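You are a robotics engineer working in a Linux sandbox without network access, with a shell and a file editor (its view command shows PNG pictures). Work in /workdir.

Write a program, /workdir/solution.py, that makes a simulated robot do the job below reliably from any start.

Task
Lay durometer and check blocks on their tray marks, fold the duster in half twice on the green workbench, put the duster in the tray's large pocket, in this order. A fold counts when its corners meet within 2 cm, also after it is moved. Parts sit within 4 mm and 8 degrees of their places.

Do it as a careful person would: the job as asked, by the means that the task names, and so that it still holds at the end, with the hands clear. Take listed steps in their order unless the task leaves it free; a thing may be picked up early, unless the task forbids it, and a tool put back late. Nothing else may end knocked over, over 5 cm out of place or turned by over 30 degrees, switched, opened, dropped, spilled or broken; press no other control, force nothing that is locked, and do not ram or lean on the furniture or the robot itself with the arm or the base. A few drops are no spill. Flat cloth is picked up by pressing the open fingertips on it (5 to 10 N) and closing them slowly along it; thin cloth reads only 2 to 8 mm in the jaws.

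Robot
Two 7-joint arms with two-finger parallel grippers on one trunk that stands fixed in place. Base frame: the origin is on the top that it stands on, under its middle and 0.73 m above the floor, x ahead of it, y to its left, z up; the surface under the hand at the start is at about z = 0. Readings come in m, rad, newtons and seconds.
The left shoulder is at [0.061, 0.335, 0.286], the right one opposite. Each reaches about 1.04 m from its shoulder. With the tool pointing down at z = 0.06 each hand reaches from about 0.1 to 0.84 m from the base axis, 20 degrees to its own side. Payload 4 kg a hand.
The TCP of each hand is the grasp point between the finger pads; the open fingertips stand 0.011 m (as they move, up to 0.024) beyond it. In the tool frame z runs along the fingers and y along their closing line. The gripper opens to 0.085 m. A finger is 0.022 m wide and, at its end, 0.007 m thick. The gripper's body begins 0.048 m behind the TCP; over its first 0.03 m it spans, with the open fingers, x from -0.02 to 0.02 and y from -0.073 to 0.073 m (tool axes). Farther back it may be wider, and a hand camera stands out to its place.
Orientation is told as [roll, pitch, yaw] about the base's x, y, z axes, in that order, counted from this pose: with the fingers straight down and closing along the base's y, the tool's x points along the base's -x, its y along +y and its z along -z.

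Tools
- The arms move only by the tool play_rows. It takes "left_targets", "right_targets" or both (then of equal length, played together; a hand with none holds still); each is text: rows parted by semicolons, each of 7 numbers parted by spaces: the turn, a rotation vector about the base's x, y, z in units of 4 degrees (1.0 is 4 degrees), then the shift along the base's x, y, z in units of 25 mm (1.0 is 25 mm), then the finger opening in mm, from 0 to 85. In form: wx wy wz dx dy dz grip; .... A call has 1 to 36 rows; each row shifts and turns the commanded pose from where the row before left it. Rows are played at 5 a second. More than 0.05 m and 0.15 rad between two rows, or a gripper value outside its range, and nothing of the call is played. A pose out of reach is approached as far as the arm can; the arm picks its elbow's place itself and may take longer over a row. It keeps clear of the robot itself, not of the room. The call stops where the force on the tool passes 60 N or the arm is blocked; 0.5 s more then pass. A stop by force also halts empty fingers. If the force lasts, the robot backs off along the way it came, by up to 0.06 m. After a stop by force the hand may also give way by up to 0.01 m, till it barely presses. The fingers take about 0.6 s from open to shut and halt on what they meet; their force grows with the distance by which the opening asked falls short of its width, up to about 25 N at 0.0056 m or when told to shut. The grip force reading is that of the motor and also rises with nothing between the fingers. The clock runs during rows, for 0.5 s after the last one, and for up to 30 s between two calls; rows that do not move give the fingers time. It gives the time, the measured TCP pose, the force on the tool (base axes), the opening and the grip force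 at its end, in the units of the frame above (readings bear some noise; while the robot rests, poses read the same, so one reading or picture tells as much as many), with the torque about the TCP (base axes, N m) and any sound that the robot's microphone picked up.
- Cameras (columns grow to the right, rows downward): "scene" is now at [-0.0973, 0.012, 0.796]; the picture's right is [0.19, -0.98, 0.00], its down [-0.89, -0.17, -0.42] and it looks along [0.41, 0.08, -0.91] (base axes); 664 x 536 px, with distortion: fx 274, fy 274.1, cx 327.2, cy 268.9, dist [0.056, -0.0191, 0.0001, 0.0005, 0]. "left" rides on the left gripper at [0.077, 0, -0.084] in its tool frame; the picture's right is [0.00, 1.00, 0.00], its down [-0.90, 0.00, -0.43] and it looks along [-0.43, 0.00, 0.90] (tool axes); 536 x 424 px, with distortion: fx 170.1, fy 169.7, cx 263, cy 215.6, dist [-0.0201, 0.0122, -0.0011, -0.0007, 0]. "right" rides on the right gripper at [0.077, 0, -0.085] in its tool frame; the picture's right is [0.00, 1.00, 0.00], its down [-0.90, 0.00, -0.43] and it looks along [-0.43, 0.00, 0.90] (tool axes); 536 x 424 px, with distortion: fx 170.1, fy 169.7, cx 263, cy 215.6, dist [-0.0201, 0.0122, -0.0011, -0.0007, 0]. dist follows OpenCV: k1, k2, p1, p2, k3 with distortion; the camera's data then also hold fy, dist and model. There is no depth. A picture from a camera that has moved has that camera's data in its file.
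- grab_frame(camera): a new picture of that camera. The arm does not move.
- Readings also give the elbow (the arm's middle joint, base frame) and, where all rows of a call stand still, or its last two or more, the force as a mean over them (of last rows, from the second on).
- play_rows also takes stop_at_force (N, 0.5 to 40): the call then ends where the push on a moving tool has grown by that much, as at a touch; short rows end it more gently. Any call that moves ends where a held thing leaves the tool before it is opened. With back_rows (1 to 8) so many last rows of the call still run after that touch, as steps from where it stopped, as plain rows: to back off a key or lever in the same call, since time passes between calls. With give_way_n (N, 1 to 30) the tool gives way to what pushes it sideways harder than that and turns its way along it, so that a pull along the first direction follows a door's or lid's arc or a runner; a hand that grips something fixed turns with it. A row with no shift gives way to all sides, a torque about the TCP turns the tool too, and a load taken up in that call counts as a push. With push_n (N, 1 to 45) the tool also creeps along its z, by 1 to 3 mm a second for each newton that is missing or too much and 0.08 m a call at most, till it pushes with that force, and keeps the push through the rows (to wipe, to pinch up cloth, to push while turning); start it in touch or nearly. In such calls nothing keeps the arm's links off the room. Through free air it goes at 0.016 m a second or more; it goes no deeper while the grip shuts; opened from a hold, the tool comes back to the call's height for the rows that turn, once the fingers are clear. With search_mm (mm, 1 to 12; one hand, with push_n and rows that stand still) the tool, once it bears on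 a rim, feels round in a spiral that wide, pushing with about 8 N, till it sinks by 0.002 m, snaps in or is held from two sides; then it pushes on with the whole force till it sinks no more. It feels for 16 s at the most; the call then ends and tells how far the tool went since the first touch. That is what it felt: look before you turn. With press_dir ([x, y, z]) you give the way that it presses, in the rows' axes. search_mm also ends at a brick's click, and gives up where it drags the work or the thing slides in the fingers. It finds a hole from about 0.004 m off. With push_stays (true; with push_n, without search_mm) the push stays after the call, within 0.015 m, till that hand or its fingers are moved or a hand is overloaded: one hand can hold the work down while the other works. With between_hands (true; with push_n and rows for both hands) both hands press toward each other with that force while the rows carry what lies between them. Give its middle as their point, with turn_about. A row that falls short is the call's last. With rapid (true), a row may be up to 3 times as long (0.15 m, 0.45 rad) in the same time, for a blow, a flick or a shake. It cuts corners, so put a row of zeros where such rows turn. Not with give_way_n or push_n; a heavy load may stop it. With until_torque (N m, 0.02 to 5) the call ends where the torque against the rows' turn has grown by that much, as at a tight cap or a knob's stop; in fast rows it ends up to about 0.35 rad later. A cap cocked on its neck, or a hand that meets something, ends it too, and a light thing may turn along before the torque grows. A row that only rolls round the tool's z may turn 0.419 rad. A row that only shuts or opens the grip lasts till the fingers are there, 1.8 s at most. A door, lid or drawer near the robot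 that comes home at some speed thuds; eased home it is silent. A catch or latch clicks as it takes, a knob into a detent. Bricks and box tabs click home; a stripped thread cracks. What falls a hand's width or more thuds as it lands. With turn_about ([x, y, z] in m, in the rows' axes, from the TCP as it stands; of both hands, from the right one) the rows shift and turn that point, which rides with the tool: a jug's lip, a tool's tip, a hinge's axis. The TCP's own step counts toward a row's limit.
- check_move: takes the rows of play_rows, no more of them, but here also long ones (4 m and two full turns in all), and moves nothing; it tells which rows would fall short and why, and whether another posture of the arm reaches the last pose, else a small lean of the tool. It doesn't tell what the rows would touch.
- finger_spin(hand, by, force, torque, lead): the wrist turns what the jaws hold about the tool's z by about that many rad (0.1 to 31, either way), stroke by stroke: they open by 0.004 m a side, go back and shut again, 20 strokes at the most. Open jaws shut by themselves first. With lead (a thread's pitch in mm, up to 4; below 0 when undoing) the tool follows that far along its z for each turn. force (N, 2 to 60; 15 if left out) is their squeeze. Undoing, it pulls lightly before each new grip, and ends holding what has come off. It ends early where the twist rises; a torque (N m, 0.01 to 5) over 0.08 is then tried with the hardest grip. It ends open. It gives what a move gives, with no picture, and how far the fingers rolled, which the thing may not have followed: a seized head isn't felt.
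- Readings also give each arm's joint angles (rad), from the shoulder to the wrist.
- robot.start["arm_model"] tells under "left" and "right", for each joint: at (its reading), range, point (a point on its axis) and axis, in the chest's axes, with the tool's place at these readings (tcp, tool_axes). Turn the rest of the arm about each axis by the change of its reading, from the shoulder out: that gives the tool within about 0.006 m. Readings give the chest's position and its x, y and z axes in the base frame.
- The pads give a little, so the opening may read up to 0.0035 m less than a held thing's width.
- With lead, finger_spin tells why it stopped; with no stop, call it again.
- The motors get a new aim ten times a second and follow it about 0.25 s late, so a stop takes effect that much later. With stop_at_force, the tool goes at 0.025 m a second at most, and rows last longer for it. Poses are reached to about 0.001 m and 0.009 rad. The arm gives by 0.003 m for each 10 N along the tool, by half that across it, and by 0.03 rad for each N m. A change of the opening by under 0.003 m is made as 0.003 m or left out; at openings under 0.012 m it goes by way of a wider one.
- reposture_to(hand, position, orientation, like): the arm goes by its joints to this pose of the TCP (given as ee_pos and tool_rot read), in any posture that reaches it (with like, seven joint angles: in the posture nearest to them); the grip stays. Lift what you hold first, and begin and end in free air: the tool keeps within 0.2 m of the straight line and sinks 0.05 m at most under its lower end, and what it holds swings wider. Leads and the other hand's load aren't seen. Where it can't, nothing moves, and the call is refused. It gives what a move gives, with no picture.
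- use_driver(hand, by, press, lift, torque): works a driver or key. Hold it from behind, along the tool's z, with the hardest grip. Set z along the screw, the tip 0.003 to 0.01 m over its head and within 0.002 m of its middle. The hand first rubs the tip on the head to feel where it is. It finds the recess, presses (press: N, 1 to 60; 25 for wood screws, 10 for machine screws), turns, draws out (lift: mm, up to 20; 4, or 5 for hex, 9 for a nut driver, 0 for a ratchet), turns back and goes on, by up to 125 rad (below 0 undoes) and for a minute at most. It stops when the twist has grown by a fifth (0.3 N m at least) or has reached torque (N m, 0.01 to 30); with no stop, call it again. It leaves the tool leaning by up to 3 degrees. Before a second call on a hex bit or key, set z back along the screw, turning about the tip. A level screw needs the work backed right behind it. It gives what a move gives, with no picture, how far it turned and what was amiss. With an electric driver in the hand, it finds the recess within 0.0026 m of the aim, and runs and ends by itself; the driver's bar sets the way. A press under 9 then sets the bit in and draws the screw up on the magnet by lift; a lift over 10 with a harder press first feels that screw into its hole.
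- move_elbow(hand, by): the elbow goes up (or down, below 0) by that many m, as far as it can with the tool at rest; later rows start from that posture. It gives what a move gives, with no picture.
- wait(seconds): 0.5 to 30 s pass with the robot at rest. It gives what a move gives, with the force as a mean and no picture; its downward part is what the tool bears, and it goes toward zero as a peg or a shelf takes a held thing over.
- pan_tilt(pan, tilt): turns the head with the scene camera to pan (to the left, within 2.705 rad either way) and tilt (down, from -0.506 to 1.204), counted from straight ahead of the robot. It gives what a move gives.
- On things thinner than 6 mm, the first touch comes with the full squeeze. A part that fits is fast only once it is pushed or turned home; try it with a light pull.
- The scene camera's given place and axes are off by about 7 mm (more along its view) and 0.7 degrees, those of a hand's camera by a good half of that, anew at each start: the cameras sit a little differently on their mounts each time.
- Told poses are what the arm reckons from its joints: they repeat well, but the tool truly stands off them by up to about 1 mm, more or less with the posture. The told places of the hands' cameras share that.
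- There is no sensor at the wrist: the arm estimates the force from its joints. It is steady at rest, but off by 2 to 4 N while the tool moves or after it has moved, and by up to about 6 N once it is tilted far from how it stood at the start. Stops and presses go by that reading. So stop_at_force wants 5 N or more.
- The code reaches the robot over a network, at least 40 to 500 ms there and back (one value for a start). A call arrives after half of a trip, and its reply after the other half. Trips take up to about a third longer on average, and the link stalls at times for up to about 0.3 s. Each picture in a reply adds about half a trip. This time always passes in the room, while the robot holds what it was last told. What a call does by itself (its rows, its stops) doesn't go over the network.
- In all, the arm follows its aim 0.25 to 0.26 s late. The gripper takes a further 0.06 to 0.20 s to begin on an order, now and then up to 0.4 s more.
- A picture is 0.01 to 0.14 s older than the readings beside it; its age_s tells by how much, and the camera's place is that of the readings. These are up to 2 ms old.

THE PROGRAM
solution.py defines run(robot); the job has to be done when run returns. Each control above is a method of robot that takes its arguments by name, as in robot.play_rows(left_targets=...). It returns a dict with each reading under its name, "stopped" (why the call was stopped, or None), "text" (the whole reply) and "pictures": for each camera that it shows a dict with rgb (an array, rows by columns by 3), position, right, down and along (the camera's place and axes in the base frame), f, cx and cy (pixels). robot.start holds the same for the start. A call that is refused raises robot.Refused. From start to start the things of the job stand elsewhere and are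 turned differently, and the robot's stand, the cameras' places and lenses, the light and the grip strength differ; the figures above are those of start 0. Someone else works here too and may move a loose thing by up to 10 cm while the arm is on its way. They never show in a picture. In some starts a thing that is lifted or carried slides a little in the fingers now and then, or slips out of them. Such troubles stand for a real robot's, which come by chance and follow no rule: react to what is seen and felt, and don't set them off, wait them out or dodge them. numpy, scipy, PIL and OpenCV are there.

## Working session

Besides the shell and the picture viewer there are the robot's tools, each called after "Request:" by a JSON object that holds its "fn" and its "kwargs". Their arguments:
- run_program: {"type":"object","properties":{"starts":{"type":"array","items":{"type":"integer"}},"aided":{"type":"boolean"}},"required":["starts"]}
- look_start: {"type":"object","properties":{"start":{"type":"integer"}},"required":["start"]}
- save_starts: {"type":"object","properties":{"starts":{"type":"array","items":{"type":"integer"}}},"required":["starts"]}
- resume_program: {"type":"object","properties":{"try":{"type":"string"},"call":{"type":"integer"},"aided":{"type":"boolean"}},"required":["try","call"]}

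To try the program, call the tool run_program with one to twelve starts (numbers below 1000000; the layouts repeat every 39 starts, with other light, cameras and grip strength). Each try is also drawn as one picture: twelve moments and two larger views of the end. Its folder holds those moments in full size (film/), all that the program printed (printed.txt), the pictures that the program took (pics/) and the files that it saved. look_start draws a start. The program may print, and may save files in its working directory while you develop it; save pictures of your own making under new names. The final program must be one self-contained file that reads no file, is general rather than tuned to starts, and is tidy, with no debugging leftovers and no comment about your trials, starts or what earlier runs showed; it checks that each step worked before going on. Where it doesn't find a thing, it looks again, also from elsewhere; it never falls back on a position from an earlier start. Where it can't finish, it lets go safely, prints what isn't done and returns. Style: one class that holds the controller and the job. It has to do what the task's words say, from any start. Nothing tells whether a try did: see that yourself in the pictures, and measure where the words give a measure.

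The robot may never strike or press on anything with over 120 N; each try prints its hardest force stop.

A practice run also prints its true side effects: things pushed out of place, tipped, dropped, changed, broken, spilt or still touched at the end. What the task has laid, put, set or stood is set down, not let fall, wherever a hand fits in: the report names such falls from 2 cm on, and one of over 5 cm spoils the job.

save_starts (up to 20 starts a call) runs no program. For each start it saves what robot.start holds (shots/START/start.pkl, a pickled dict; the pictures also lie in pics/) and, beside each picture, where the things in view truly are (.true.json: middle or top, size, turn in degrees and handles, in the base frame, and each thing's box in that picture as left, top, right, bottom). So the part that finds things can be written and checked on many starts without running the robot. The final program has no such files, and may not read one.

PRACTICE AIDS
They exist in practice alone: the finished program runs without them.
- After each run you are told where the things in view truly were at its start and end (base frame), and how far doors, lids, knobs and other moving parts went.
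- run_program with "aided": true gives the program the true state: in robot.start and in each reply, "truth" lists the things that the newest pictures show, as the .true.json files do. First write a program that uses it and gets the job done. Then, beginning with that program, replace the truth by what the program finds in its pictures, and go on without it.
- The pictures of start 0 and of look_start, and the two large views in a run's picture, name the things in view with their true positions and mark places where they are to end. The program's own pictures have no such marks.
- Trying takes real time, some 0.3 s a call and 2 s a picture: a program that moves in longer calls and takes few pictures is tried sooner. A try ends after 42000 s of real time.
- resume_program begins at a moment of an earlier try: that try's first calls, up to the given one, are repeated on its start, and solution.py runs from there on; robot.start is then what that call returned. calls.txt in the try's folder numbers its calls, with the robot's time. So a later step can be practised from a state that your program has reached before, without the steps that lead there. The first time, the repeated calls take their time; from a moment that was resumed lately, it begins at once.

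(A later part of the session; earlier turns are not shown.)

```bash
cd /workdir; cat src/g_unfold.py; cat dev/trace.py; cat dev/u4.py; cat dev/mk.sh dev/mk2.sh; cat dev/ck.py; cat dev/lv.py dev/lib.py dev/cl.sh
```

```text
    # ------------------------------------------------------------- unfolding

    def workplace(self):
        """The line beside the tray along which the duster is spread and folded."""
        return min(self.tray_side() - 0.205, -0.03)

    def bother(self, hand, spot):
        """How hard it is for the hand to pinch here; from 1 on it can't."""
        return (30 * self.strain(hand, at(spot, 0.02), LEVEL) + (distance(spot, POSTS[0]) < 0.16) + (spot[0] > self.far_edge - 0.04)
                + (outside(spot, self.tray_outline()) < 0.045))

    def fetch(self, edge):
        """Lifts the duster out of the tray's pocket and lays it on the bench."""
        spots = (edge + edge.mean(0)) / 2
        spot = spots[distance(spots, self.in_tray(POCKET)).argmin()]
        pinches = {"left": Pinch(spot, LEVEL, self.yaw_for("left", spot, PI), NIP)}
        self.travel({"left": self.jaws("left", pinches["left"], NIP, 0.1)})
        self.gather(pinches, self.press(pinches, 0.07))
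        self.convey(self.held({"left": spot}, 0.3))
        self.put_down()
        self.travel(self.parking("left"))

    def trail(self, edge, liking):
        """The right hand lifts the heap by the point of its edge that is liked best and drags it out. Gives the corner that trails."""
        inwards = np.array([unit(edge.mean(0) - point) for point in edge])
        spots = edge + 0.025 * inwards
        best = np.argmax([like - self.bother("right", spot) for like, spot in zip(liking, spots)])
        pinches = {"right": Pinch(spots[best], LEVEL, self.yaw_for("right", spots[best], heading(inwards[best]) + PI / 2), NIP)}
        self.travel({"right": self.jaws("right", pinches["right"], NIP, 0.1), **self.parking("left")})
        self.gather(pinches, self.press(pinches, 0.07))
        start = np.array([0.36, min(self.tray_side() + 0.02, 0.12)])
        end = np.array([0.36, max(start[1] - 0.5, -0.42)])
        yaw = {"right": self.yaw_for("right", start, PI, 2 * PI)}
        self.convey(self.held({"right": spots[best]}, 0.12), self.held({"right": start}, 0.46, yaw), hold=3)
        self.convey(self.held({"right": (start + end) / 2}, 0.25), self.held({"right": end}, 0.02))
        edge = self.whole_outline()
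        tip = edge[distance(edge, end).argmax()]
        return Corner(tip, unit(end - tip), 0.0, 0.0)

    def draw_out(self, edge):
        """Drags the heap out, if need be again by its end, until it is long enough for two hands."""
        liking = distance(edge, edge.mean(0))
        for _ in range(3):
            end = self.trail(edge, liking)
            if distance(end.tip, self.fingertips("right")) > 0.275:
                return end
            self.unhand("right", opening=50.0)
            edge = self.sheet(end.tip + 0.1 * end.inward, 0.22).edge
            liking = -distance(edge, end.tip)
        raise Setback("it does not draw out")

    def drape(self, end):
        """The left hand takes the trailing corner too, and both lay the duster out. The right hand takes the corner that trails then."""
        self.take_corners({"left": end})
        left = np.array([min(self.far_edge - 0.31, 0.25), min(self.tray_side() - 0.07, 0.06)])
        self.hang(left[1] - 0.15, self.span() - 0.01, 0.34)
        span = self.tauten(0.43) - 0.004
        lag = min(0.31 - left[0], span / 2)
        line = unit((lag, -math.sqrt(span ** 2 - lag ** 2)))
        self.convey(*self.over_edge(left[1] - span / 2, span, 0.26), self.held({"left": left, "right": left + span * line}, 0.02))
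        self.unhand("right", opening=40.0)
        near = left + 0.18 * (line + normal(line))
        self.travel({"right": self.viewpoint("right", near, 0.22, PI, 0.057)})
        edge = self.outline(self.look("right"), near, 0.3, 0.0015)
        apex = edge[(edge @ normal(line) - (distance(edge, left) > SIDE - 0.01)).argmax()]
        if distance(apex, left) < 0.2:
            raise Setback("no other corner shows")
        self.take_corners({"right": Corner(apex, -normal(line), 0.0, 0.0)}, doubled=span > 0.355)

    def lay_flat(self, span=None):
        """The hands hold two corners of a side. They hang the duster up and lay it down towards the robot."""
        y, near = self.workplace(), min(self.far_edge - 0.33, 0.25)
        self.hang(y, span or 0.2, 0.35, {hand: self.yaw_for(hand, (0.35, y), sense * PI / 4, 2 * PI) for hand, sense in zip(HANDS, (1, -1))})
        span = span or self.tauten(0.256)
        self.convey(*self.over_edge(y, span, SIDE - 0.035), self.held(self.abreast(near + 0.06, y, span), 0.04),
                    self.held(self.abreast(near, y, span), 0.015))
        self.unhand(*HANDS, opening=30.0)
        return self.sheet(np.array([near + SIDE / 2 - 0.035, y]))

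    def best_side(self, edge):
        """The two corners by which the duster is best taken next, if any show."""
        options = []
        for first, second, length in straight_sides(edge):
            corners = dict(zip(HANDS, (first, second) if normal(second.tip - first.tip) @ first.inward < 0 else (second, first)))
            cost = 10 * second.blunt + 3 * (SIDE - length)
            for hand, corner in corners.items():
                twist = abs(self.corner_yaw(hand, corner) - self.easy_yaw(hand, corner.tip))
                cost += 2 * self.bother(hand, corner.tip + 0.04 * corner.inward) + 0.1 * twist + (twist > 2.2)
            options.append((cost + 2 * (corners["left"].tip[1] < corners["right"].tip[1]), corners))
        cost, corners = min(options, key=lambda option: option[0], default=(np.inf, None))
        return corners if cost < 1.4 else None

    def spread_out(self):
        """Gets the duster to lie spread and square to the bench, and gives the tips of its far corners."""
        sheet, turns = None, 0
        for _ in range(12):
            try:
                sheet = sheet or self.locate()
                tips = far_tips(sheet)
                if tips:
                    return tips
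                corners = self.best_side(sheet.edge) if share(sheet.edge) > 0.42 + 0.15 * min(turns, 3) else None
                if corners:
                    self.take_corners(corners, doubled=share(sheet.edge) < 0.6)
                    sheet, turns = self.lay_flat(min(self.span() - 0.003, 0.25) if self.span() > 0.24 else None), turns + 1
                else:
                    self.drape(self.draw_out(sheet.edge))
                    sheet, turns = self.lay_flat(), 0
            except TROUBLES as setback:
                print("duster: %s" % setback)
                self.put_down()
                sheet = None
        raise Setback("the duster is not spread out")
import traceback, functools
def near_truth(j, name, point):
    T = [t for t in j.state.get('truth', []) if t['name'] == ('dial durometer' if name == 'durometer' else 'check block')]
    return min(T, key=lambda t: distance(t['centre'], point)) if T else None
_look = Job.look
def look(j, camera):
    r = j.robot.grab_frame(camera=camera); j.state['truth'] = r.get('truth', []); _N[0] += 1
    v = j.view(camera, r['pictures'][camera], j.gains[camera])
    pickle.dump(dict(picture=r['pictures'][camera], camera=camera, gain=j.gains[camera], mount=j.mounts[camera].copy(), truth=r.get('truth', []), state={k: v for k, v in j.state.items() if k not in ('pictures', 'arm_model')}), open('look_%03d.pkl' % _N[0], 'wb'))
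    return v
Job.look = look
def fmt(x):
    if isinstance(x, Place): return 'P(%.1f %.1f a%.1f z%.0f%s)' % (1000 * x.point[0], 1000 * x.point[1], math.degrees(x.angle), 1000 * x.base, ' TIP%.2f' % x.shape.tipping if x.shape and x.shape.tipping else ' ASKEW' if x.shape in ASKEW.values() else '')
    if isinstance(x, Corner): return 'C(%.0f %.0f in%.0f a%.0f b%.0f)' % (*(1000 * x.tip), math.degrees(heading(x.inward)), math.degrees(x.angle), 1000 * x.blunt)
    if isinstance(x, Pinch): return 'Pi(%.0f %.0f y%.2f w%.0f)' % (*(1000 * x.anchor), x.yaw, x.opening)
    if isinstance(x, Sheet): return 'S(%s %s a%.0f b%s E%.2f)' % (mm(x.middle), mm(2 * x.half), math.degrees(x.angle), mm([c.blunt for c in x.corners]), share(x.edge))
    if isinstance(x, dict): return '{' + ' '.join(k[0] + ':' + fmt(v) for k, v in x.items()) + '}'
    if isinstance(x, np.ndarray) and x.size > 8: return 'E%.2f' % share(x) if x.ndim == 2 and x.shape[1] == 2 else '..'
    if isinstance(x, Hold): return 'H(%s %s %.2f %.1f%s)' % (x.hand[0], x.name[0], x.pitch, x.turn, ' ASKEW' if x.shape is ASKEW[x.name] else '')
    if isinstance(x, View): return 'view%d' % _N[0]
    if isinstance(x, np.ndarray): return str(x.round(3).tolist())
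    if isinstance(x, (float, np.floating)): return '%.4f' % x
    if isinstance(x, (tuple, list)): return '[' + ' '.join(fmt(y) for y in x) + ']'
    return str(x)
def trace(name, after=None):
    f = getattr(Job, name)
    @functools.wraps(f)
    def g(j, *a, **k):
        try: r = f(j, *a, **k)
        except TROUBLES as e: log('%.0f' % j.state['t'], name, fmt(a), 'SETBACK', e, '' if isinstance(e, Setback) else traceback.format_exc()); raise
        log('%.0f' % j.state['t'], name, fmt(a), '->', fmt(r), after(j, a, r) if after else '')
        return r
    setattr(Job, name, g)
def cmp_truth(j, a, r):
    t = r and near_truth(j, a[1], r.point)
    return 'err %s yaw %.1f z %s tilt %s' % ((1000 * (r.point - t['centre'][:2])).round(1), math.degrees(wrap(r.angle - math.radians(t['yaw']))), t['centre'][2], t['tilt']) if t else ''
def held(j, a, r):
    t = near_truth(j, a[1], j.position('left')); p = j.pose('left')
    return 'held rel %s z %.4f yaw %.1f tilt %s' % ((1000 * frame(p[3]) @ (t['centre'][:2] - p[:2])).round(1), t['centre'][2] - p[2], t['yaw'] - math.degrees(wrap(p[3])), t['tilt']) if t else ''
trace('part', cmp_truth); trace('mark', held); trace('calibrate', lambda j, a, r: str(j.mounts[a[0]].round(4)))
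trace('pick', lambda j, a, r: 'w %s' % j.width(r[0].hand)); trace('lower', lambda j, a, r: 'touch' if j.state['stopped'] else ''); trace('seated'); trace('lay');

def cloth(j, a=None, r=None):
    d = truth(j, 'duster')
    return 'view%d ' % _N[0] + (' '.join(mm(c) for c in d[0]['own_corners']) + ' open %s top %s' % (d[0]['lies_open'], d[0]['top_z']) if d else '')
def hands(j, a=None, r=None): return ' '.join('%s%s w%.1f F%s' % (h[0], mm(j.position(h)), 1000 * j.width(h), np.round(j.state[h + '_contact_force']).astype(int).tolist()) for h in HANDS)
trace('gather', hands); trace('spread', hands); trace('tauten', hands)
trace('whole_outline', cloth)
_raise = Job.raise_elbow
def raise_elbow(j, h):
    q = list(j.state[h + '_joint angles']); t = j.state['t']; _raise(j, h)
    if t != j.state['t']: log('reposture', h, q, j.state[h + '_joint angles'], j.state['t'] - t)
Job.raise_elbow = raise_elbow
def guarded(j, f):
    try: f(j)
    except Exception: log(traceback.format_exc()); print(traceback.format_exc()[-200:])
    log('done', j.state['t'], time.time() - _T0)

def gapstr(j):
    d = truth(j, 'duster')
    if not d: return ''
    C = np.array(d[0]['own_corners']); D = [(np.linalg.norm(C[a] - C[b]), a, b) for a in range(4) for b in range(a)]
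    return ' gaps ' + ' '.join('%d%d%s' % (a, b, mm(C[a] - C[b])) for n, a, b in D if n < 0.08) + ' max %d' % (1000 * max([n for n, a, b in D if n < 0.08] or [0]))
trace('sheet', lambda j, a, r: cloth(j) + gapstr(j)); trace('examine', cloth)
for n in ('trail', 'drape', 'best_side', 'spread_out', 'fold_sheet', 'fold_strip', 'lift_in', 'put_down', 'fetch', 'hand_over', 'search', 'insert'): trace(n)
trace('find_tray_by_parts', lambda j, a, r: fmt(j.tray) + str([t['centre'] for t in truth(j, 'wooden kit tray')]))
trace('outline_in_tray', lambda j, a, r: cloth(j) + gapstr(j) + (' ' + fmt(sheet_of(r)) + ' out %.3f' % outside(r, j.pocket_outline()).max() if r is not None else ''))
def peek(j, camera, tag):
    j.look(camera); log('%.0f' % j.state['t'], 'peek', tag, cloth(j), gapstr(j), hands(j))
class Enough(Exception): pass
def limit(j, seconds):
    end = j.state['t'] + seconds; play = j.play
    def limited(rows, **k):
        if j.state['t'] > end: raise Enough()
        return play(rows, **k)
    j.play = limited
def joints(j): return ' '.join('%s%s' % (h[0], np.round(j.state[h + '_joint angles'], 1).tolist()) for h in HANDS)
trace('find_far_edge', lambda j, a, r: '%.4f %s' % (j.far_edge, [t['top'][0] + 0.35 for t in truth(j, 'green workbench')]))
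for n in ('overhang', 'lower_corners'): trace(n, cloth)
trace('push_out'); trace('clamp', hands); trace('lay_on')
_corner_of = corner_of
def corner_of(*a):
    r = _corner_of(*a)
    if len(a) == 3 and traceback.extract_stack()[-2].name in ('<dictcomp>', 'lower_corners', '<genexpr>'): log('   corner', fmt(r))
    return r
_lead = Job.lead
def lead(j, *a, **k):
    _lead(j, *a, **k); log('   lead', hands(j), 'q7 %.1f %.1f' % tuple(j.state[h + '_joint angles'][6] for h in HANDS))
Job.lead = lead
_convey = Job.convey
def convey(j, *a, **k):
    _convey(j, *a, **k)
    if k.get('step') == 0.015: peek(j, 'left', 'landed')
Job.convey = convey
_away = Job.put_away
def put_away(j):
    log('PARTS DONE', j.state['t'], time.time() - _T0); limit(j, LIMIT); _away(j)
Job.put_away = put_away
def run(robot): guarded(Job(robot), lambda j: j.run())
#!/bin/bash
# mk.sh exp "extra line"
cd /workdir; (cat src/[a-y]_*.py dev/hooks.py dev/trace.py dev/$1.py; echo "$2") > solution.py; python3 -m py_compile solution.py; rm -rf __pycache__
#!/bin/bash
# mk2.sh exp "extra line" [RUN_start/ck_name]
cd /workdir; (cat src/[a-y]_*.py dev/hooks.py dev/trace.py dev/ck.py dev/$1.py; echo "$2"; [ -n "$3" ] && (echo "CK = '''"; cat runs/$3.txt; echo "'''.strip()")) > solution.py; python3 -m py_compile solution.py; rm -rf __pycache__
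[ -n "$3" ] && grep -o "'call': [0-9]*" runs/$3.txt; true

# ---- checkpoints
class Counted:
    def __init__(s, robot, n): s._r, s.n, s.last, s.start, s.Refused = robot, n, n, robot.start, robot.Refused
    def __getattr__(s, name):
        f = getattr(s._r, name)
        def g(**k):
            s.n += 1
            if name == 'play_rows': s.last = s.n
            return f(**k)
        return g
def checkpoint(j, name, **extra):
    d = {k: getattr(j, k) for k in ('bench', 'far_edge', 'mounts', 'gains', 'calibrated', 'grip', 'aim', 'heap')}
    d.update(tray=tuple(j.tray), call=j.robot.last, extra=extra, n=_N[0])
    with np.printoptions(precision=8, threshold=10000): open('ck_%s.txt' % name, 'w').write(repr(d))
    log('CHECKPOINT', name, 'call', j.robot.last, 'wall %.0f' % (time.time() - _T0))
def restored(robot, text):
    d = eval(text, dict(array=np.array, np=np, float32=np.float32)); j = Job.__new__(Job)
    j.__dict__.update(d); j.tray = Place(*d['tray']); j.robot = Counted(robot, d['call']); j.state = dict(robot.start); j.hold = j.sight = None; j.places = {}; _N[0] = d['n']
    return j
def clear_parts(j):
    T = [t for t in j.robot.start.get('truth', []) if t['name'] in ('check block', 'dial durometer')]
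    T = list({tuple(np.round(t['centre'][:2], 2)): t for t in T}.values())
    T = [t for t in T if t['centre'][1] > j.workplace() - 0.40]
    j.travel(j.parking('left'))
    for k, t in enumerate(T):
        name = 'durometer' if t['name'][0] == 'd' else 'red'; p = np.array(t['centre'][:2]); a = math.radians(t['yaw'])
        yaw = j.yaw_for('right', p, a, PI if name == 'durometer' else PI / 2)
        tilt = j.lean('right', at(p, 0.03)); axes = attitude(yaw, tilt)
        g = at(p, 0.008) - axes[:, 2] * 0.02
        j.travel({'right': way(g + 0.07 * UP, yaw, 60, tilt)})
        j.move({'right': [way(g, tilt=tilt), way(grip=0), way(), way()]})
        out = np.array([0.16 + 0.07 * k, min(j.workplace() - 0.52, -0.62)])
        j.move({'right': [way(g + 0.06 * UP, tilt=tilt), way(at(out, 0.06), j.easy_yaw('right', out) + j.twist('right')), way(at(out, 0.035)), way(grip=60), way(), way(at(out, .11))]}, step=0.049)
def key(j): return int(abs(j.robot.start['left_ee_pos'][0]) * 1e4 + abs(j.robot.start['right_ee_pos'][1]) * 1e4)
def joints(j): return ' '.join('%s%s' % (h[0], np.round(j.state[h + '_joint angles'], 2).tolist()) for h in HANDS)
MOUNTS = {6221: {'left': [-0.0021, 0.0028, 0.0048, 0.0019, 0.0025, 0.0017], 'right': [0.0015, -0.0025, 0.0029, -0.0019, -0.002, -0.0008]}, 7113: {'left': [0.0023, -0.0021, 0.0041, 0.0051, 0.0018, -0.0022], 'right': [0.0003, 0.0012, -0.0035, -0.0014, -0.0069, 0.0031]}, 6975: {'left': [-0.0056, 0.005, 0.0049, 0.007, -0.0032, 0.0061], 'right': [0.0035, -0.0009, -0.0006, -0.0003, -0.0031, 0.0044]}, 8983: {'left': [-0.0003, 0.0002, -0.0035, 0.0022, -0.006, 0.0058], 'right': [0.0032, 0.0001, -0.0026, 0.0018, -0.0034, 0.0013]}, 7383: {'left': [0.0, 0.0022, 0.0034, 0.0032, -0.0026, -0.0006], 'right': [0.0006, 0.0018, -0.0013, -0.0005, 0.0008, 0.0006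]}, 5458: {'left': [0.0015, 0.0035, -0.0023, -0.0037, 0.0045, -0.0017], 'right': [0.0001, 0.0007, -0.0033, 0.0011, -0.0015, 0.0008]}, 8931: {'left': [-0.0002, 0.0008, 0.0008, -0.0065, 0.001, -0.0007], 'right': [0.0015, 0.0006, 0.0022, 0.0023, -0.0077, 0.0057]}, 9849: {'left': [0.0023, -0.0046, 0.0018, -0.0114, -0.0007, 0.0005], 'right': [0.0011, 0.0007, -0.0042, -0.0006, -0.0016, -0.0]}, 10459: {'left': [-0.0033, -0.0016, 0.0027, 0.0015, 0.0033, 0.0038]}, 7514: {'left': [-0.0014, 0.0022, -0.0046, 0.001, -0.0004, 0.0016], 'right': [0.0007, 0.0001, 0.0075, 0.0007, 0.0042, -0.0008]}, 10234: {'left': [0.0001, -0.0025, -0.006, -0.0064, -0.0056, 0.0064], 'right': [0.0007, 0.0, 0.0012, 0.0022, -0.0005, 0.0018]}, 7441: {'left': [-0.0023, 0.0007, 0.0092, 0.0036, 0.0039, 0.0003], 'right': [-0.0011, 0.002, 0.0037, 0.0036, 0.0007, 0.0013]}}
from lib import *
cols,w=int(sys.argv[1]),int(sys.argv[2]); ims=[];lab=[]
for f in sys.argv[3:]:
    j,v,d=lookv(f); im=d['picture']['rgb'][:,:,::-1].copy()
    for du in [t for t in d.get('truth',[]) if t['name']=='duster']:
        for k,q in enumerate(project(v,np.array(du['own_corners']))): cv2.circle(im,tuple(np.round(q).astype(int)),3,(255,0,0),1)
    ims.append(im[:380,90:610] if im.shape[1]>600 else im[:350]); lab.append(f.replace('start','').replace('look_','')[:-4])
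cv2.imwrite('/workdir/v/a.png',mont(ims,cols,w,lab))
import sys,glob,json,os,pickle
import numpy as np,cv2
np.set_printoptions(precision=4,suppress=True,linewidth=200)
src=''.join(open(f).read() for f in sorted(glob.glob('/workdir/src/[a-y]_*.py')))
exec(compile(src,'sol','exec'),globals())
sys.path.insert(0,'/workdir/dev')
from ds import start
from mont import mont
class Fake:
    def __init__(s,d): s.start=d
def job(s):
    d,T=start(s); return Job(Fake(d)),d,T
def loadpic(f):
    p=json.load(open(f[:-4]+'.json')); p['rgb']=cv2.imread(f)[:,:,::-1]; return p
def bgr(x): return (np.clip(x,0,1)[:,:,::-1]*255).astype(np.uint8)
def lookv(f):
    d=pickle.load(open('/workdir/runs/'+f,'rb')); j=Job.__new__(Job); j.mounts={d['camera']:d['mount']}; j.state=d['state']
    return j,j.view(d['camera'],d['picture'],d['gain']),d
#!/bin/bash
# cl.sh run start... : cloth part of the log, compact
r=$1; shift
for s in "$@"; do echo "== $s"; sed -n '/PARTS DONE/,$p' /workdir/runs/${r}_start$s/log.txt | grep -v '^  File\|^    [a-z~^]\|^Traceback\|^     \|peek before\|^$\|reposture\|Enough\|whole_outline\|put_down' | sed -E -e 's/ -> None//; s/\[\{[^]]*Pi\([^]]*\]//; s/\[S\([^]]*\]//; s/ F\[[^]]*\]//g; s/(examine|sheet|trail|drape) \[.*\] -> /\1 /; s/ open [0-9.]*//; s/l\(4[12][0-9] 4[34][0-9] 2[12][0-9]\) w[0-9.]*//; s/lopsided \[([lr])[^>]*> /lop \1 /; s/^([0-9]+ lop [^v]*view[0-9]+).*/\1/; s/^([0-9]+ (spread_out|fold_once|fold_again)) +->.*/\1/' | grep -v "${X:-zzz}" | cut -c1-${W:-200}; done
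```

```bash
cd /workdir; for s in 81 86 114 58 40; do echo "== $s"; sed -n '/PARTS DONE/,$p' runs/052_start$s/log.txt | grep 'find_far_edge\|push_out\|overhang\|clamp\|spread_out\|fold_sheet\|lower_corners' | sed -E 's/ open .*//; s/ F\[[^]]*\]//g' | cut -c1-200 | head -16; done; sed -n '/def viewpoint/,/def calib/p' src/d_vision.py | head -40
```

```text
== 81
258 find_far_edge [] -> None 0.6205 [0.62]
374 spread_out [] -> {l:[0.528, -0.023] r:[0.532, -0.351]} 
384 push_out [{l:[0.528, -0.023] r:[0.532, -0.351]}] -> None 
385 overhang [left [0.621, -0.021]] -> [0.642, -0.016] view53 (318 -337 7) (372 -57 16) (637 -17 -20) (637 -350 -17)
385 overhang [right [0.621, -0.351]] -> [0.643, -0.35] view54 (318 -337 7) (372 -57 16) (637 -17 -20) (637 -350 -17)
392 clamp [0.3300] -> [-0.1831 0.2830 {l:0.0060 r:0.0070}] l(638 -20 16) w1.5 r(637 -347 14) w1.5
403 lower_corners [[-0.1831 0.2830 {l:0.0060 r:0.0070}] -0.0350 1] -> {l:[0.586, -0.026] r:[0.582, -0.344]} view56 (583 -343 1) (589 -28 5) (521 -26 101) (516 -344 100)
410 fold_sheet [] -> None 
430 overhang [left [0.621, -0.104]] -> [0.645, -0.107] view59 (639 -110 -14) (320 -108 1) (324 -103 1) (645 -106 -12)
430 overhang [right [0.621, -0.269]] -> [0.648, -0.271] view60 (639 -110 -14) (320 -108 1) (324 -103 1) (645 -106 -12)
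438 clamp [0.1650] -> [-0.1886 0.1130 {l:0.0090 r:0.0120}] l(638 -112 16) w2.0 r(638 -266 15) w2.0
443 lower_corners [[-0.1886 0.1130 {l:0.0090 r:0.0120}] -0.3010 -1] -> {l:[0.321, -0.105] r:[0.317, -0.268]} view62 (378 -124 112) (319 -108 1) (320 -103 1) (381 -120 115)
476 overhang [left [0.621, -0.105]] -> [0.645, -0.103] view66 (641 -107 -4) (638 -113 -11) (641 -114 -13) (639 -104 -14)
476 overhang [right [0.621, -0.27]] -> [0.646, -0.267] view67 (641 -107 -4) (638 -113 -11) (641 -114 -13) (639 -104 -14)
483 clamp [0.1650] -> [-0.1850 0.1130 {l:0.0090 r:0.0100}] l(638 -108 18) w3.2 r(638 -263 13) w6.5
== 86
232 find_far_edge [] -> None 0.5210 [0.52]
384 spread_out [] -> {l:[0.477, 0.126] r:[0.468, -0.194]} 
392 push_out [{l:[0.477, 0.126] r:[0.468, -0.194]}] -> None 
393 overhang [left [0.521, 0.135]] -> [0.539, 0.138] view62 (531 133 -30) (308 61 1) (223 -173 12) (547 -187 -6)
393 overhang [right [0.521, -0.195]] -> [0.546, -0.19] view63 (531 133 -30) (308 61 1) (223 -173 12) (547 -187 -6)
397 push_out [{l:[0.539, 0.138] r:[0.546, -0.19]}] -> None 
398 overhang [left [0.521, 0.135]] -> [0.544, 0.136] view64 (535 129 -36) (317 61 1) (228 -172 12) (543 -193 -20)
398 overhang [right [0.521, -0.195]] -> [0.546, -0.194] view65 (535 129 -36) (317 61 1) (228 -172 12) (543 -193 -20)
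404 clamp [0.3300] -> [-0.0290 0.2790 {l:0.0080 r:0.0100}] l(538 133 13) w1.1 r(538 -190 13) w1.6
414 lower_corners [[-0.0290 0.2790 {l:0.0080 r:0.0100}] -0.0350 1] -> {l:[0.52, 0.106] r:[0.491, -0.212]} view67 (410 111 85) (521 106 5) (491 -212 1) (419 -182 97)
420 fold_sheet [] -> None 
438 overhang [left [0.521, 0.053]] -> [0.544, 0.051] view70 (236 42 11) (223 50 6) (538 48 -20) (546 45 -3)
438 overhang [right [0.521, -0.112]] -> [0.546, -0.113] view71 (236 42 11) (223 50 6) (538 48 -20) (546 45 -3)
444 clamp [0.1650] -> [-0.0315 0.1130 {l:0.0080 r:0.0100}] l(537 46 16) w2.4 r(538 -110 14) w2.7
449 lower_corners [[-0.0315 0.1130 {l:0.0080 r:0.0100}] -0.3010 -1] -> None view73 (239 42 9) (226 50 6) (276 31 112) (277 30 107)
604 spread_out [] -> {l:[0.479, 0.121] r:[0.463, -0.191]} 
== 114
280 find_far_edge [] -> None 0.5710 [0.57]
542 spread_out [] -> {l:[0.503, -0.071] r:[0.497, -0.386]} 
552 push_out [{l:[0.503, -0.071] r:[0.497, -0.386]}] -> None 
554 overhang [left [0.571, -0.071]] -> [0.589, -0.074] view70 (286 -400 3) (602 -376 7) (575 -78 -29) (317 -129 11)
554 overhang [right [0.571, -0.401]] -> [0.583, -0.404] view71 (286 -400 3) (602 -376 7) (575 -78 -29) (317 -129 11)
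561 push_out [{l:[0.589, -0.074] r:[0.583, -0.404]}] -> None 
562 overhang [left [0.571, -0.071]] -> [0.591, -0.072] view72 (302 -402 3) (598 -386 -40) (576 -73 -37) (328 -130 11)
562 overhang [right [0.571, -0.401]] -> [0.606, -0.403] view73 (302 -402 3) (598 -386 -40) (576 -73 -37) (328 -130 11)
569 clamp [0.3300] -> [-0.2373 0.2800 {l:0.0050 r:0.0200}] l(589 -75 14) w1.5 r(589 -400 13) w1.5
580 lower_corners [[-0.2373 0.2800 {l:0.0050 r:0.0200}] -0.0350 1] -> None view75 (505 -405 4) (488 -363 86) (439 -88 59) (507 -84 5)
591 lower_corners [[-0.2373 0.2800 {l:0.0050 r:0.0200}] -0.0350 1] -> {l:[0.506, -0.083] r:[0.511, -0.404]} view77 (511 -405 2) (488 -362 88) (439 -88 59) (509 -82 6)
599 fold_sheet [] -> None 
619 overhang [left [0.571, -0.153]] -> [0.59, -0.161] view80 (588 -165 -14) (550 -153 1) (282 -202 5) (267 -164 7)
619 overhang [right [0.571, -0.318]] -> [0.598, -0.307] view81 (588 -165 -14) (550 -153 1) (282 -202 5) (267 -164 7)
629 push_out [{l:[0.59, -0.161] r:[0.598, -0.307]}] -> None 
633 overhang [left [0.571, -0.153]] -> [0.585, -0.157] view82 (580 -164 -31) (580 -152 1) (290 -200 5) (274 -161 7)
== 58
180 find_far_edge [] -> None 0.5705 [0.57]
356 spread_out [] -> {l:[0.488, 0.166] r:[0.496, -0.147]} 
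364 push_out [{l:[0.488, 0.166] r:[0.496, -0.147]}] -> None 
366 overhang [left [0.571, 0.135]] -> [0.599, 0.116] view56 (578 -189 -29) (281 -172 17) (311 22 10) (599 124 -3)
366 overhang [right [0.571, -0.195]] -> [0.585, -0.195] view57 (578 -189 -29) (281 -172 17) (311 22 10) (599 124 -3)
371 push_out [{l:[0.599, 0.116] r:[0.585, -0.195]}] -> None 
373 overhang [left [0.571, 0.135]] -> [0.599, 0.124] view58 (579 -178 -40) (294 -177 16) (315 19 10) (599 133 -4)
373 overhang [right [0.571, -0.195]] -> [0.589, -0.188] view59 (579 -178 -40) (294 -177 16) (315 19 10) (599 133 -4)
378 push_out [{l:[0.599, 0.124] r:[0.589, -0.188]}] -> None 
380 overhang [left [0.571, 0.135]] -> [0.6, 0.125] view60 (573 -176 -48) (304 -181 17) (321 15 10) (600 135 -4)
380 overhang [right [0.571, -0.195]] -> [0.588, -0.187] view61 (573 -176 -48) (304 -181 17) (321 15 10) (600 135 -4)
385 push_out [{l:[0.6, 0.125] r:[0.588, -0.187]}] -> None 
386 overhang [left [0.571, 0.135]] -> [0.601, 0.126] view62 (571 -170 -60) (316 -187 18) (326 8 10) (601 136 -4)
386 overhang [right [0.571, -0.195]] -> [0.591, -0.188] view63 (571 -170 -60) (316 -187 18) (326 8 10) (601 136 -4)
393 clamp [0.3300] -> [-0.0310 0.2630 {l:0.0150 r:0.0050}] l(588 123 12) w1.6 r(588 -184 16) w2.0
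403 lower_corners [[-0.0310 0.2630 {l:0.0150 r:0.0050}] -0.0350 1] -> None view65 (437 -160 57) (491 -199 1) (524 111 3) (475 128 109)
== 40
489 find_far_edge [] -> None 0.6210 [0.62]
614 spread_out [] -> {l:[0.538, 0.122] r:[0.527, -0.201]} 
623 push_out [{l:[0.538, 0.122] r:[0.527, -0.201]}] -> None 
625 overhang [left [0.621, 0.135]] -> [0.644, 0.134] view108 (639 135 -20) (624 -189 -23) (324 -186 1) (361 93 15)
625 overhang [right [0.621, -0.195]] -> [0.637, -0.197] view109 (639 135 -20) (624 -189 -23) (324 -186 1) (361 93 15)
630 push_out [{l:[0.644, 0.134] r:[0.637, -0.197]}] -> None 
632 overhang [left [0.621, 0.135]] -> [0.64, 0.133] view110 (631 135 -32) (619 -189 -31) (335 -190 1) (368 90 14)
632 overhang [right [0.621, -0.195]] -> [0.637, -0.197] view111 (631 135 -32) (619 -189 -31) (335 -190 1) (368 90 14)
637 push_out [{l:[0.64, 0.133] r:[0.637, -0.197]}] -> None 
638 overhang [left [0.621, 0.135]] -> [0.644, 0.134] view112 (633 137 -38) (613 -186 -41) (347 -192 1) (376 88 15)
638 overhang [right [0.621, -0.195]] -> [0.638, -0.196] view113 (633 137 -38) (613 -186 -41) (347 -192 1) (376 88 15)
644 push_out [{l:[0.644, 0.134] r:[0.638, -0.196]}] -> None 
645 overhang [left [0.621, 0.135]] -> [0.64, 0.134] view114 (624 136 -49) (613 -182 -54) (359 -196 1) (383 85 14)
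645 overhang [right [0.621, -0.195]] -> [0.643, -0.195] view115 (624 136 -49) (613 -182 -54) (359 -196 1) (383 85 14)
651 push_out [{l:[0.64, 0.134] r:[0.643, -0.195]}] -> None 
651 clamp [0.3300] SETBACK its corners were not caught 
    def viewpoint(self, hand, point, z, yaw=None, ahead=CAMERA_OFFSET):
        """A waypoint at height z from which the point lies so far beside the tool's axis, on the camera's side."""
        now, axis, options = self.pose(hand)[3], -normal(towards(self.azimuth(hand, point))), []
        for turn in self.easy_yaw(hand, point) + np.linspace(-2.2, 2.2, 15) if yaw is None else [yaw]:
            for lean in sorted(np.arange(-0.7, 0.71, 0.1), key=abs):
                axes = attitude(turn, lean * axis)
                beside = at(point, 0.0) - ahead * axes[:, 0]
                position = beside + axes[:, 2] * (z - beside[2]) / axes[2, 2]
                strain = self.strain(hand, position, lean * axis)
                options.append((100 * strain + abs(lean) + 0.1 * abs(turn - now), way(position, turn, None, lean * axis)))
                if strain == 0:
                    break
        return min(options, key=lambda option: option[0])[1]

    def look_at(self, hand, point, z, yaw=None, ahead=CAMERA_OFFSET):
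        """Takes a picture of the point with one hand, while the other makes room."""
        other = HANDS[hand == "left"]
        self.travel({hand: self.viewpoint(hand, point, z, yaw, ahead), **self.parking(other)})
        return self.look(hand)

    def calibrate(self, hand, point, z):
```

```bash
cd /workdir/dev; python3 lv.py 3 520 052_start81/look_053.pkl 052_start81/look_058.pkl 052_start81/look_059.pkl 052_start86/look_069.pkl 052_start86/look_072.pkl 052_start86/look_073.pkl 052_start114/look_079.pkl 052_start81/look_065.pkl 052_start81/look_069.pkl; sed -n '/PARTS DONE/,$p' ../runs/052_start81/log.txt | tail -32 | cut -c1-220
```

```text
   corner C(586 -26 in-135 a102 b7)
   corner C(582 -344 in133 a96 b3)
403 lower_corners [[-0.1831 0.2830 {l:0.0060 r:0.0070}] -0.0350 1] -> {l:[0.586, -0.026] r:[0.582, -0.344]} view56 (583 -343 1) (589 -28 5) (521 -26 101) (516 -344 100) open 0.56 top 0.101
407 peek landed view57 (583 -344 1) (590 -24 2) (594 -35 26) (583 -337 28) open 0.51 top 0.028  gaps 21(4 -11 24) 30(0 7 27) max 27 l(584 -32 26) w1.5 F[-2, 1, 0] r(580 -337 28) w1.5 F[-2, -2, -2]
410 lay_on [[-0.1831 0.2830 {l:0.0060 r:0.0070}] {l:[0.586, -0.026] r:[0.582, -0.344]} 1 0.0100 [0.8000 0.0000 0.1000] 16.0000] -> None 
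410 fold_sheet [] -> None 
415 sheet [[0.501, -0.186] 0.2000] -> S((510 -183) (165 332) a-2 b(8 5 1 1) E0.50) view58 (583 -344 1) (592 -25 1) (597 -28 1) (586 -349 6) open 0.51 top 0.008 gaps 21(5 -3 0) 30(3 -5 5) max 7
430 overhang [left [0.621, -0.104]] -> [0.645, -0.107] view59 (639 -110 -14) (320 -108 1) (324 -103 1) (645 -106 -12) open 0.51 top 0.009
430 overhang [right [0.621, -0.269]] -> [0.648, -0.271] view60 (639 -110 -14) (320 -108 1) (324 -103 1) (645 -106 -12) open 0.51 top 0.009
438 clamp [0.1650] -> [-0.1886 0.1130 {l:0.0090 r:0.0120}] l(638 -112 16) w2.0 F[-3, 1, 4] r(638 -266 15) w2.0 F[-2, 0, 4]
   lead l(388 -118 108) w2.0 F[-2, -3, 0] r(385 -259 107) w2.0 F[-1, 4, -1] q7 1.7 2.7
   corner C(321 -105 in-46 a92 b5)
   corner C(317 -268 in46 a92 b2)
443 lower_corners [[-0.1886 0.1130 {l:0.0090 r:0.0120}] -0.3010 -1] -> {l:[0.321, -0.105] r:[0.317, -0.268]} view62 (378 -124 112) (319 -108 1) (320 -103 1) (381 -120 115) open 0.27 top 0.115
446 peek landed view63 (324 -123 34) (317 -109 1) (318 -105 2) (326 -119 39) open 0.25 top 0.039  gaps 10(-7 14 -33) 20(-6 18 -32) 21(1 4 1) 30(2 4 5) 31(9 -10 38) 32(8 -14 37) max 40 l(335 -119 33) w2.4 F[-3, -4, 3] r(3
450 lay_on [[-0.1886 0.1130 {l:0.0090 r:0.0120}] {l:[0.321, -0.105] r:[0.317, -0.268]} -1 0.0110 [0.6500 2.4000 0.5000] 30.0000] -> None 
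450 fold_strip [] -> None 
456 part [view64 durometer P(516.3 89.0 a0.0 z11)] -> P(518.1 89.5 a88.4 z11) err [ 0.1 -0.5] yaw -0.6 z 0.023 tilt 0
456 part [view64 blue P(516.5 241.0 a0.0 z11)] -> P(517.0 241.4 a90.0 z11) err [-0.   0.4] yaw 0.0 z 0.021 tilt 0
456 find_tray_by_parts [] -> None P(410.7 143.6 a90.4 z0)[[0.41, 0.145, 0.015]]
460 sheet [[0.401, -0.187] 0.1500] -> S((391 -188) (167 170) a1 b(1 6 4 1) E0.26) view65 (309 -111 5) (314 -111 1) (315 -106 1) (305 -107 1) open 0.26 top 0.017 gaps 10(5 0 -4) 20(6 5 -4) 21(1 5 0) 30(-4 4 -4) 31(-9 4 0)
476 overhang [left [0.621, -0.105]] -> [0.645, -0.103] view66 (641 -107 -4) (638 -113 -11) (641 -114 -13) (639 -104 -14) open 0.26 top 0.017
476 overhang [right [0.621, -0.27]] -> [0.646, -0.267] view67 (641 -107 -4) (638 -113 -11) (641 -114 -13) (639 -104 -14) open 0.26 top 0.017
483 clamp [0.1650] -> [-0.1850 0.1130 {l:0.0090 r:0.0100}] l(638 -108 18) w3.2 F[-3, 0, 7] r(638 -263 13) w6.5 F[-1, 2, 2]
   lead l(582 -113 217) w2.7 F[-1, -3, -1] r(582 -257 216) w5.6 F[-1, 2, -1] q7 0.8 1.4
   lead l(298 217 236) w2.7 F[-1, -4, 0] r(300 71 236) w5.6 F[-1, 5, -3] q7 1.3 1.3
   lead l(358 216 117) w2.7 F[-2, -2, 1] r(360 73 118) w6.0 F[-1, 4, -2] q7 1.0 1.1
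495 peek landed view68 (450 209 41) (450 206 33) (453 206 34) (453 211 44) open 0.21 top 0.045  gaps 10(0 -3 -8) 20(3 -3 -7) 21(3 0 1) 30(3 2 3) 31(3 5 11) 32(0 5 10) max 12 l(444 212 42) w3.2 F[-4, -4, 6] r(445 76 41) w
499 lay_on [[0.1433 0.1130 {l:0.0090 r:0.0100}] {l:[0.45, 0.226] r:[0.45, 0.061]} 1 0.0200 [0.5500 0.0000 0.1000] 24.0000] -> None 
504 outline_in_tray [view69] -> E0.24 view69 (464 220 13) (455 220 11) (462 219 10) (466 226 9) open 0.24 top 0.038 gaps 10(-9 0 -2) 20(-2 -1 -3) 21(7 -1 -1) 30(2 6 -4) 31(11 6 -2) 32(4 7 -1) max 12 S((385 152) (157 164)
504 lift_in [] -> None 
done 507.5 2240.425662279129
```

View /workdir/v/a.png

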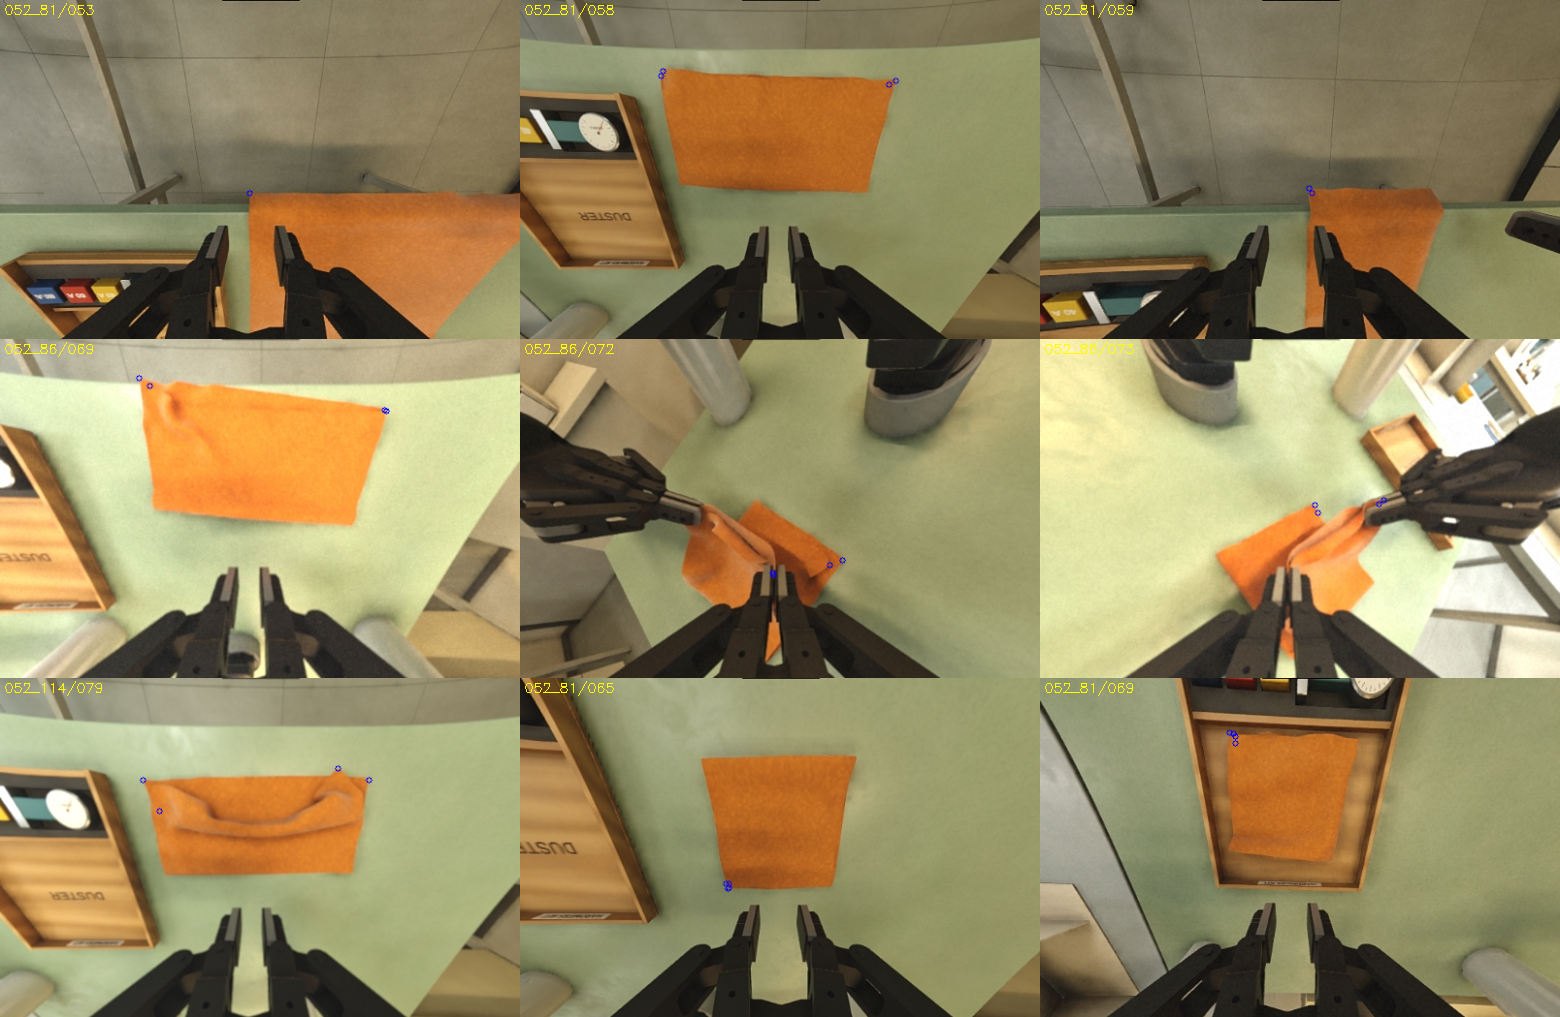

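```bash
cd /workdir/dev; for s in 86 58 114 40; do grep -n 'not in sight' ../runs/052_start$s/log.txt | cut -c1-200; done; sed -n '/PARTS DONE/,$p' ../runs/052_start86/log.txt | tail -22 | cut -c1-230;  python3 lv.py 3 520 052_start86/look_088.pkl 052_start86/look_089.pkl 052_start86/look_066.pkl 052_start86/look_067.pkl 052_start58/look_064.pkl 052_start58/look_065.pkl 052_start114/look_074.pkl 052_start114/look_075.pkl 052_start114/look_069.pkl
```

```text
185:612 overhang [right [0.521, -0.195]] SETBACK it is not in sight 
186:612 clamp [0.3300] SETBACK it is not in sight 
187:612 fold_sheet [] SETBACK it is not in sight 
173:541 lower_corners [[-0.0355 0.2840 {l:0.0110 r:0.0100}] -0.0350 1] SETBACK it is not in sight 
174:541 fold_sheet [] SETBACK it is not in sight 
  File "solution.py", line 1482, in lead
    self.convey(*[self.clamped(self.abreast(self.far_edge + ahead, clamp.y, clamp.span), *rest) for ahead, *rest in stations],
    ~~~~~~~~~~~^^^^^^^^^^^^^^^^^^^^^^^^^^^^^^^^^^^^^^^^^^^^^^^^^^^^^^^^^^^^^^^^^^^^^^^^^^^^^^^^^^^^^^^^^^^^^^^^^^^^^^^^^^^^^^^
                pressing=True, **options)
                ^^^^^^^^^^^^^^^^^^^^^^^^^
  File "solution.py", line 1700, in convey
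    _convey(j, *a, **k)
    ~~~~~~~^^^^^^^^^^^^
  File "solution.py", line 1240, in convey
    self.move({hand: [station[hand] for station in stations] for hand in stations[0]}, step=step, **options)
    ~~~~~~~~~^^^^^^^^^^^^^^^^^^^^^^^^^^^^^^^^^^^^^^^^^^^^^^^^^^^^^^^^^^^^^^^^^^^^^^^^^^^^^^^^^^^^^^^^^^^^^^^
  File "solution.py", line 1603, in move
    ok = _move(j, paths, **kw)
  File "solution.py", line 408, in move
    return self.play(rows, **options) and all(self.arrived(hand) for hand in paths)
           ~~~~~~~~~^^^^^^^^^^^^^^^^^
  File "solution.py", line 1682, in limited
    if j.state['t'] > end: raise Enough()
                           ^^^^^^^^^^^^^^
<run_path>.Enough

done 678.8 3851.163038253784
```

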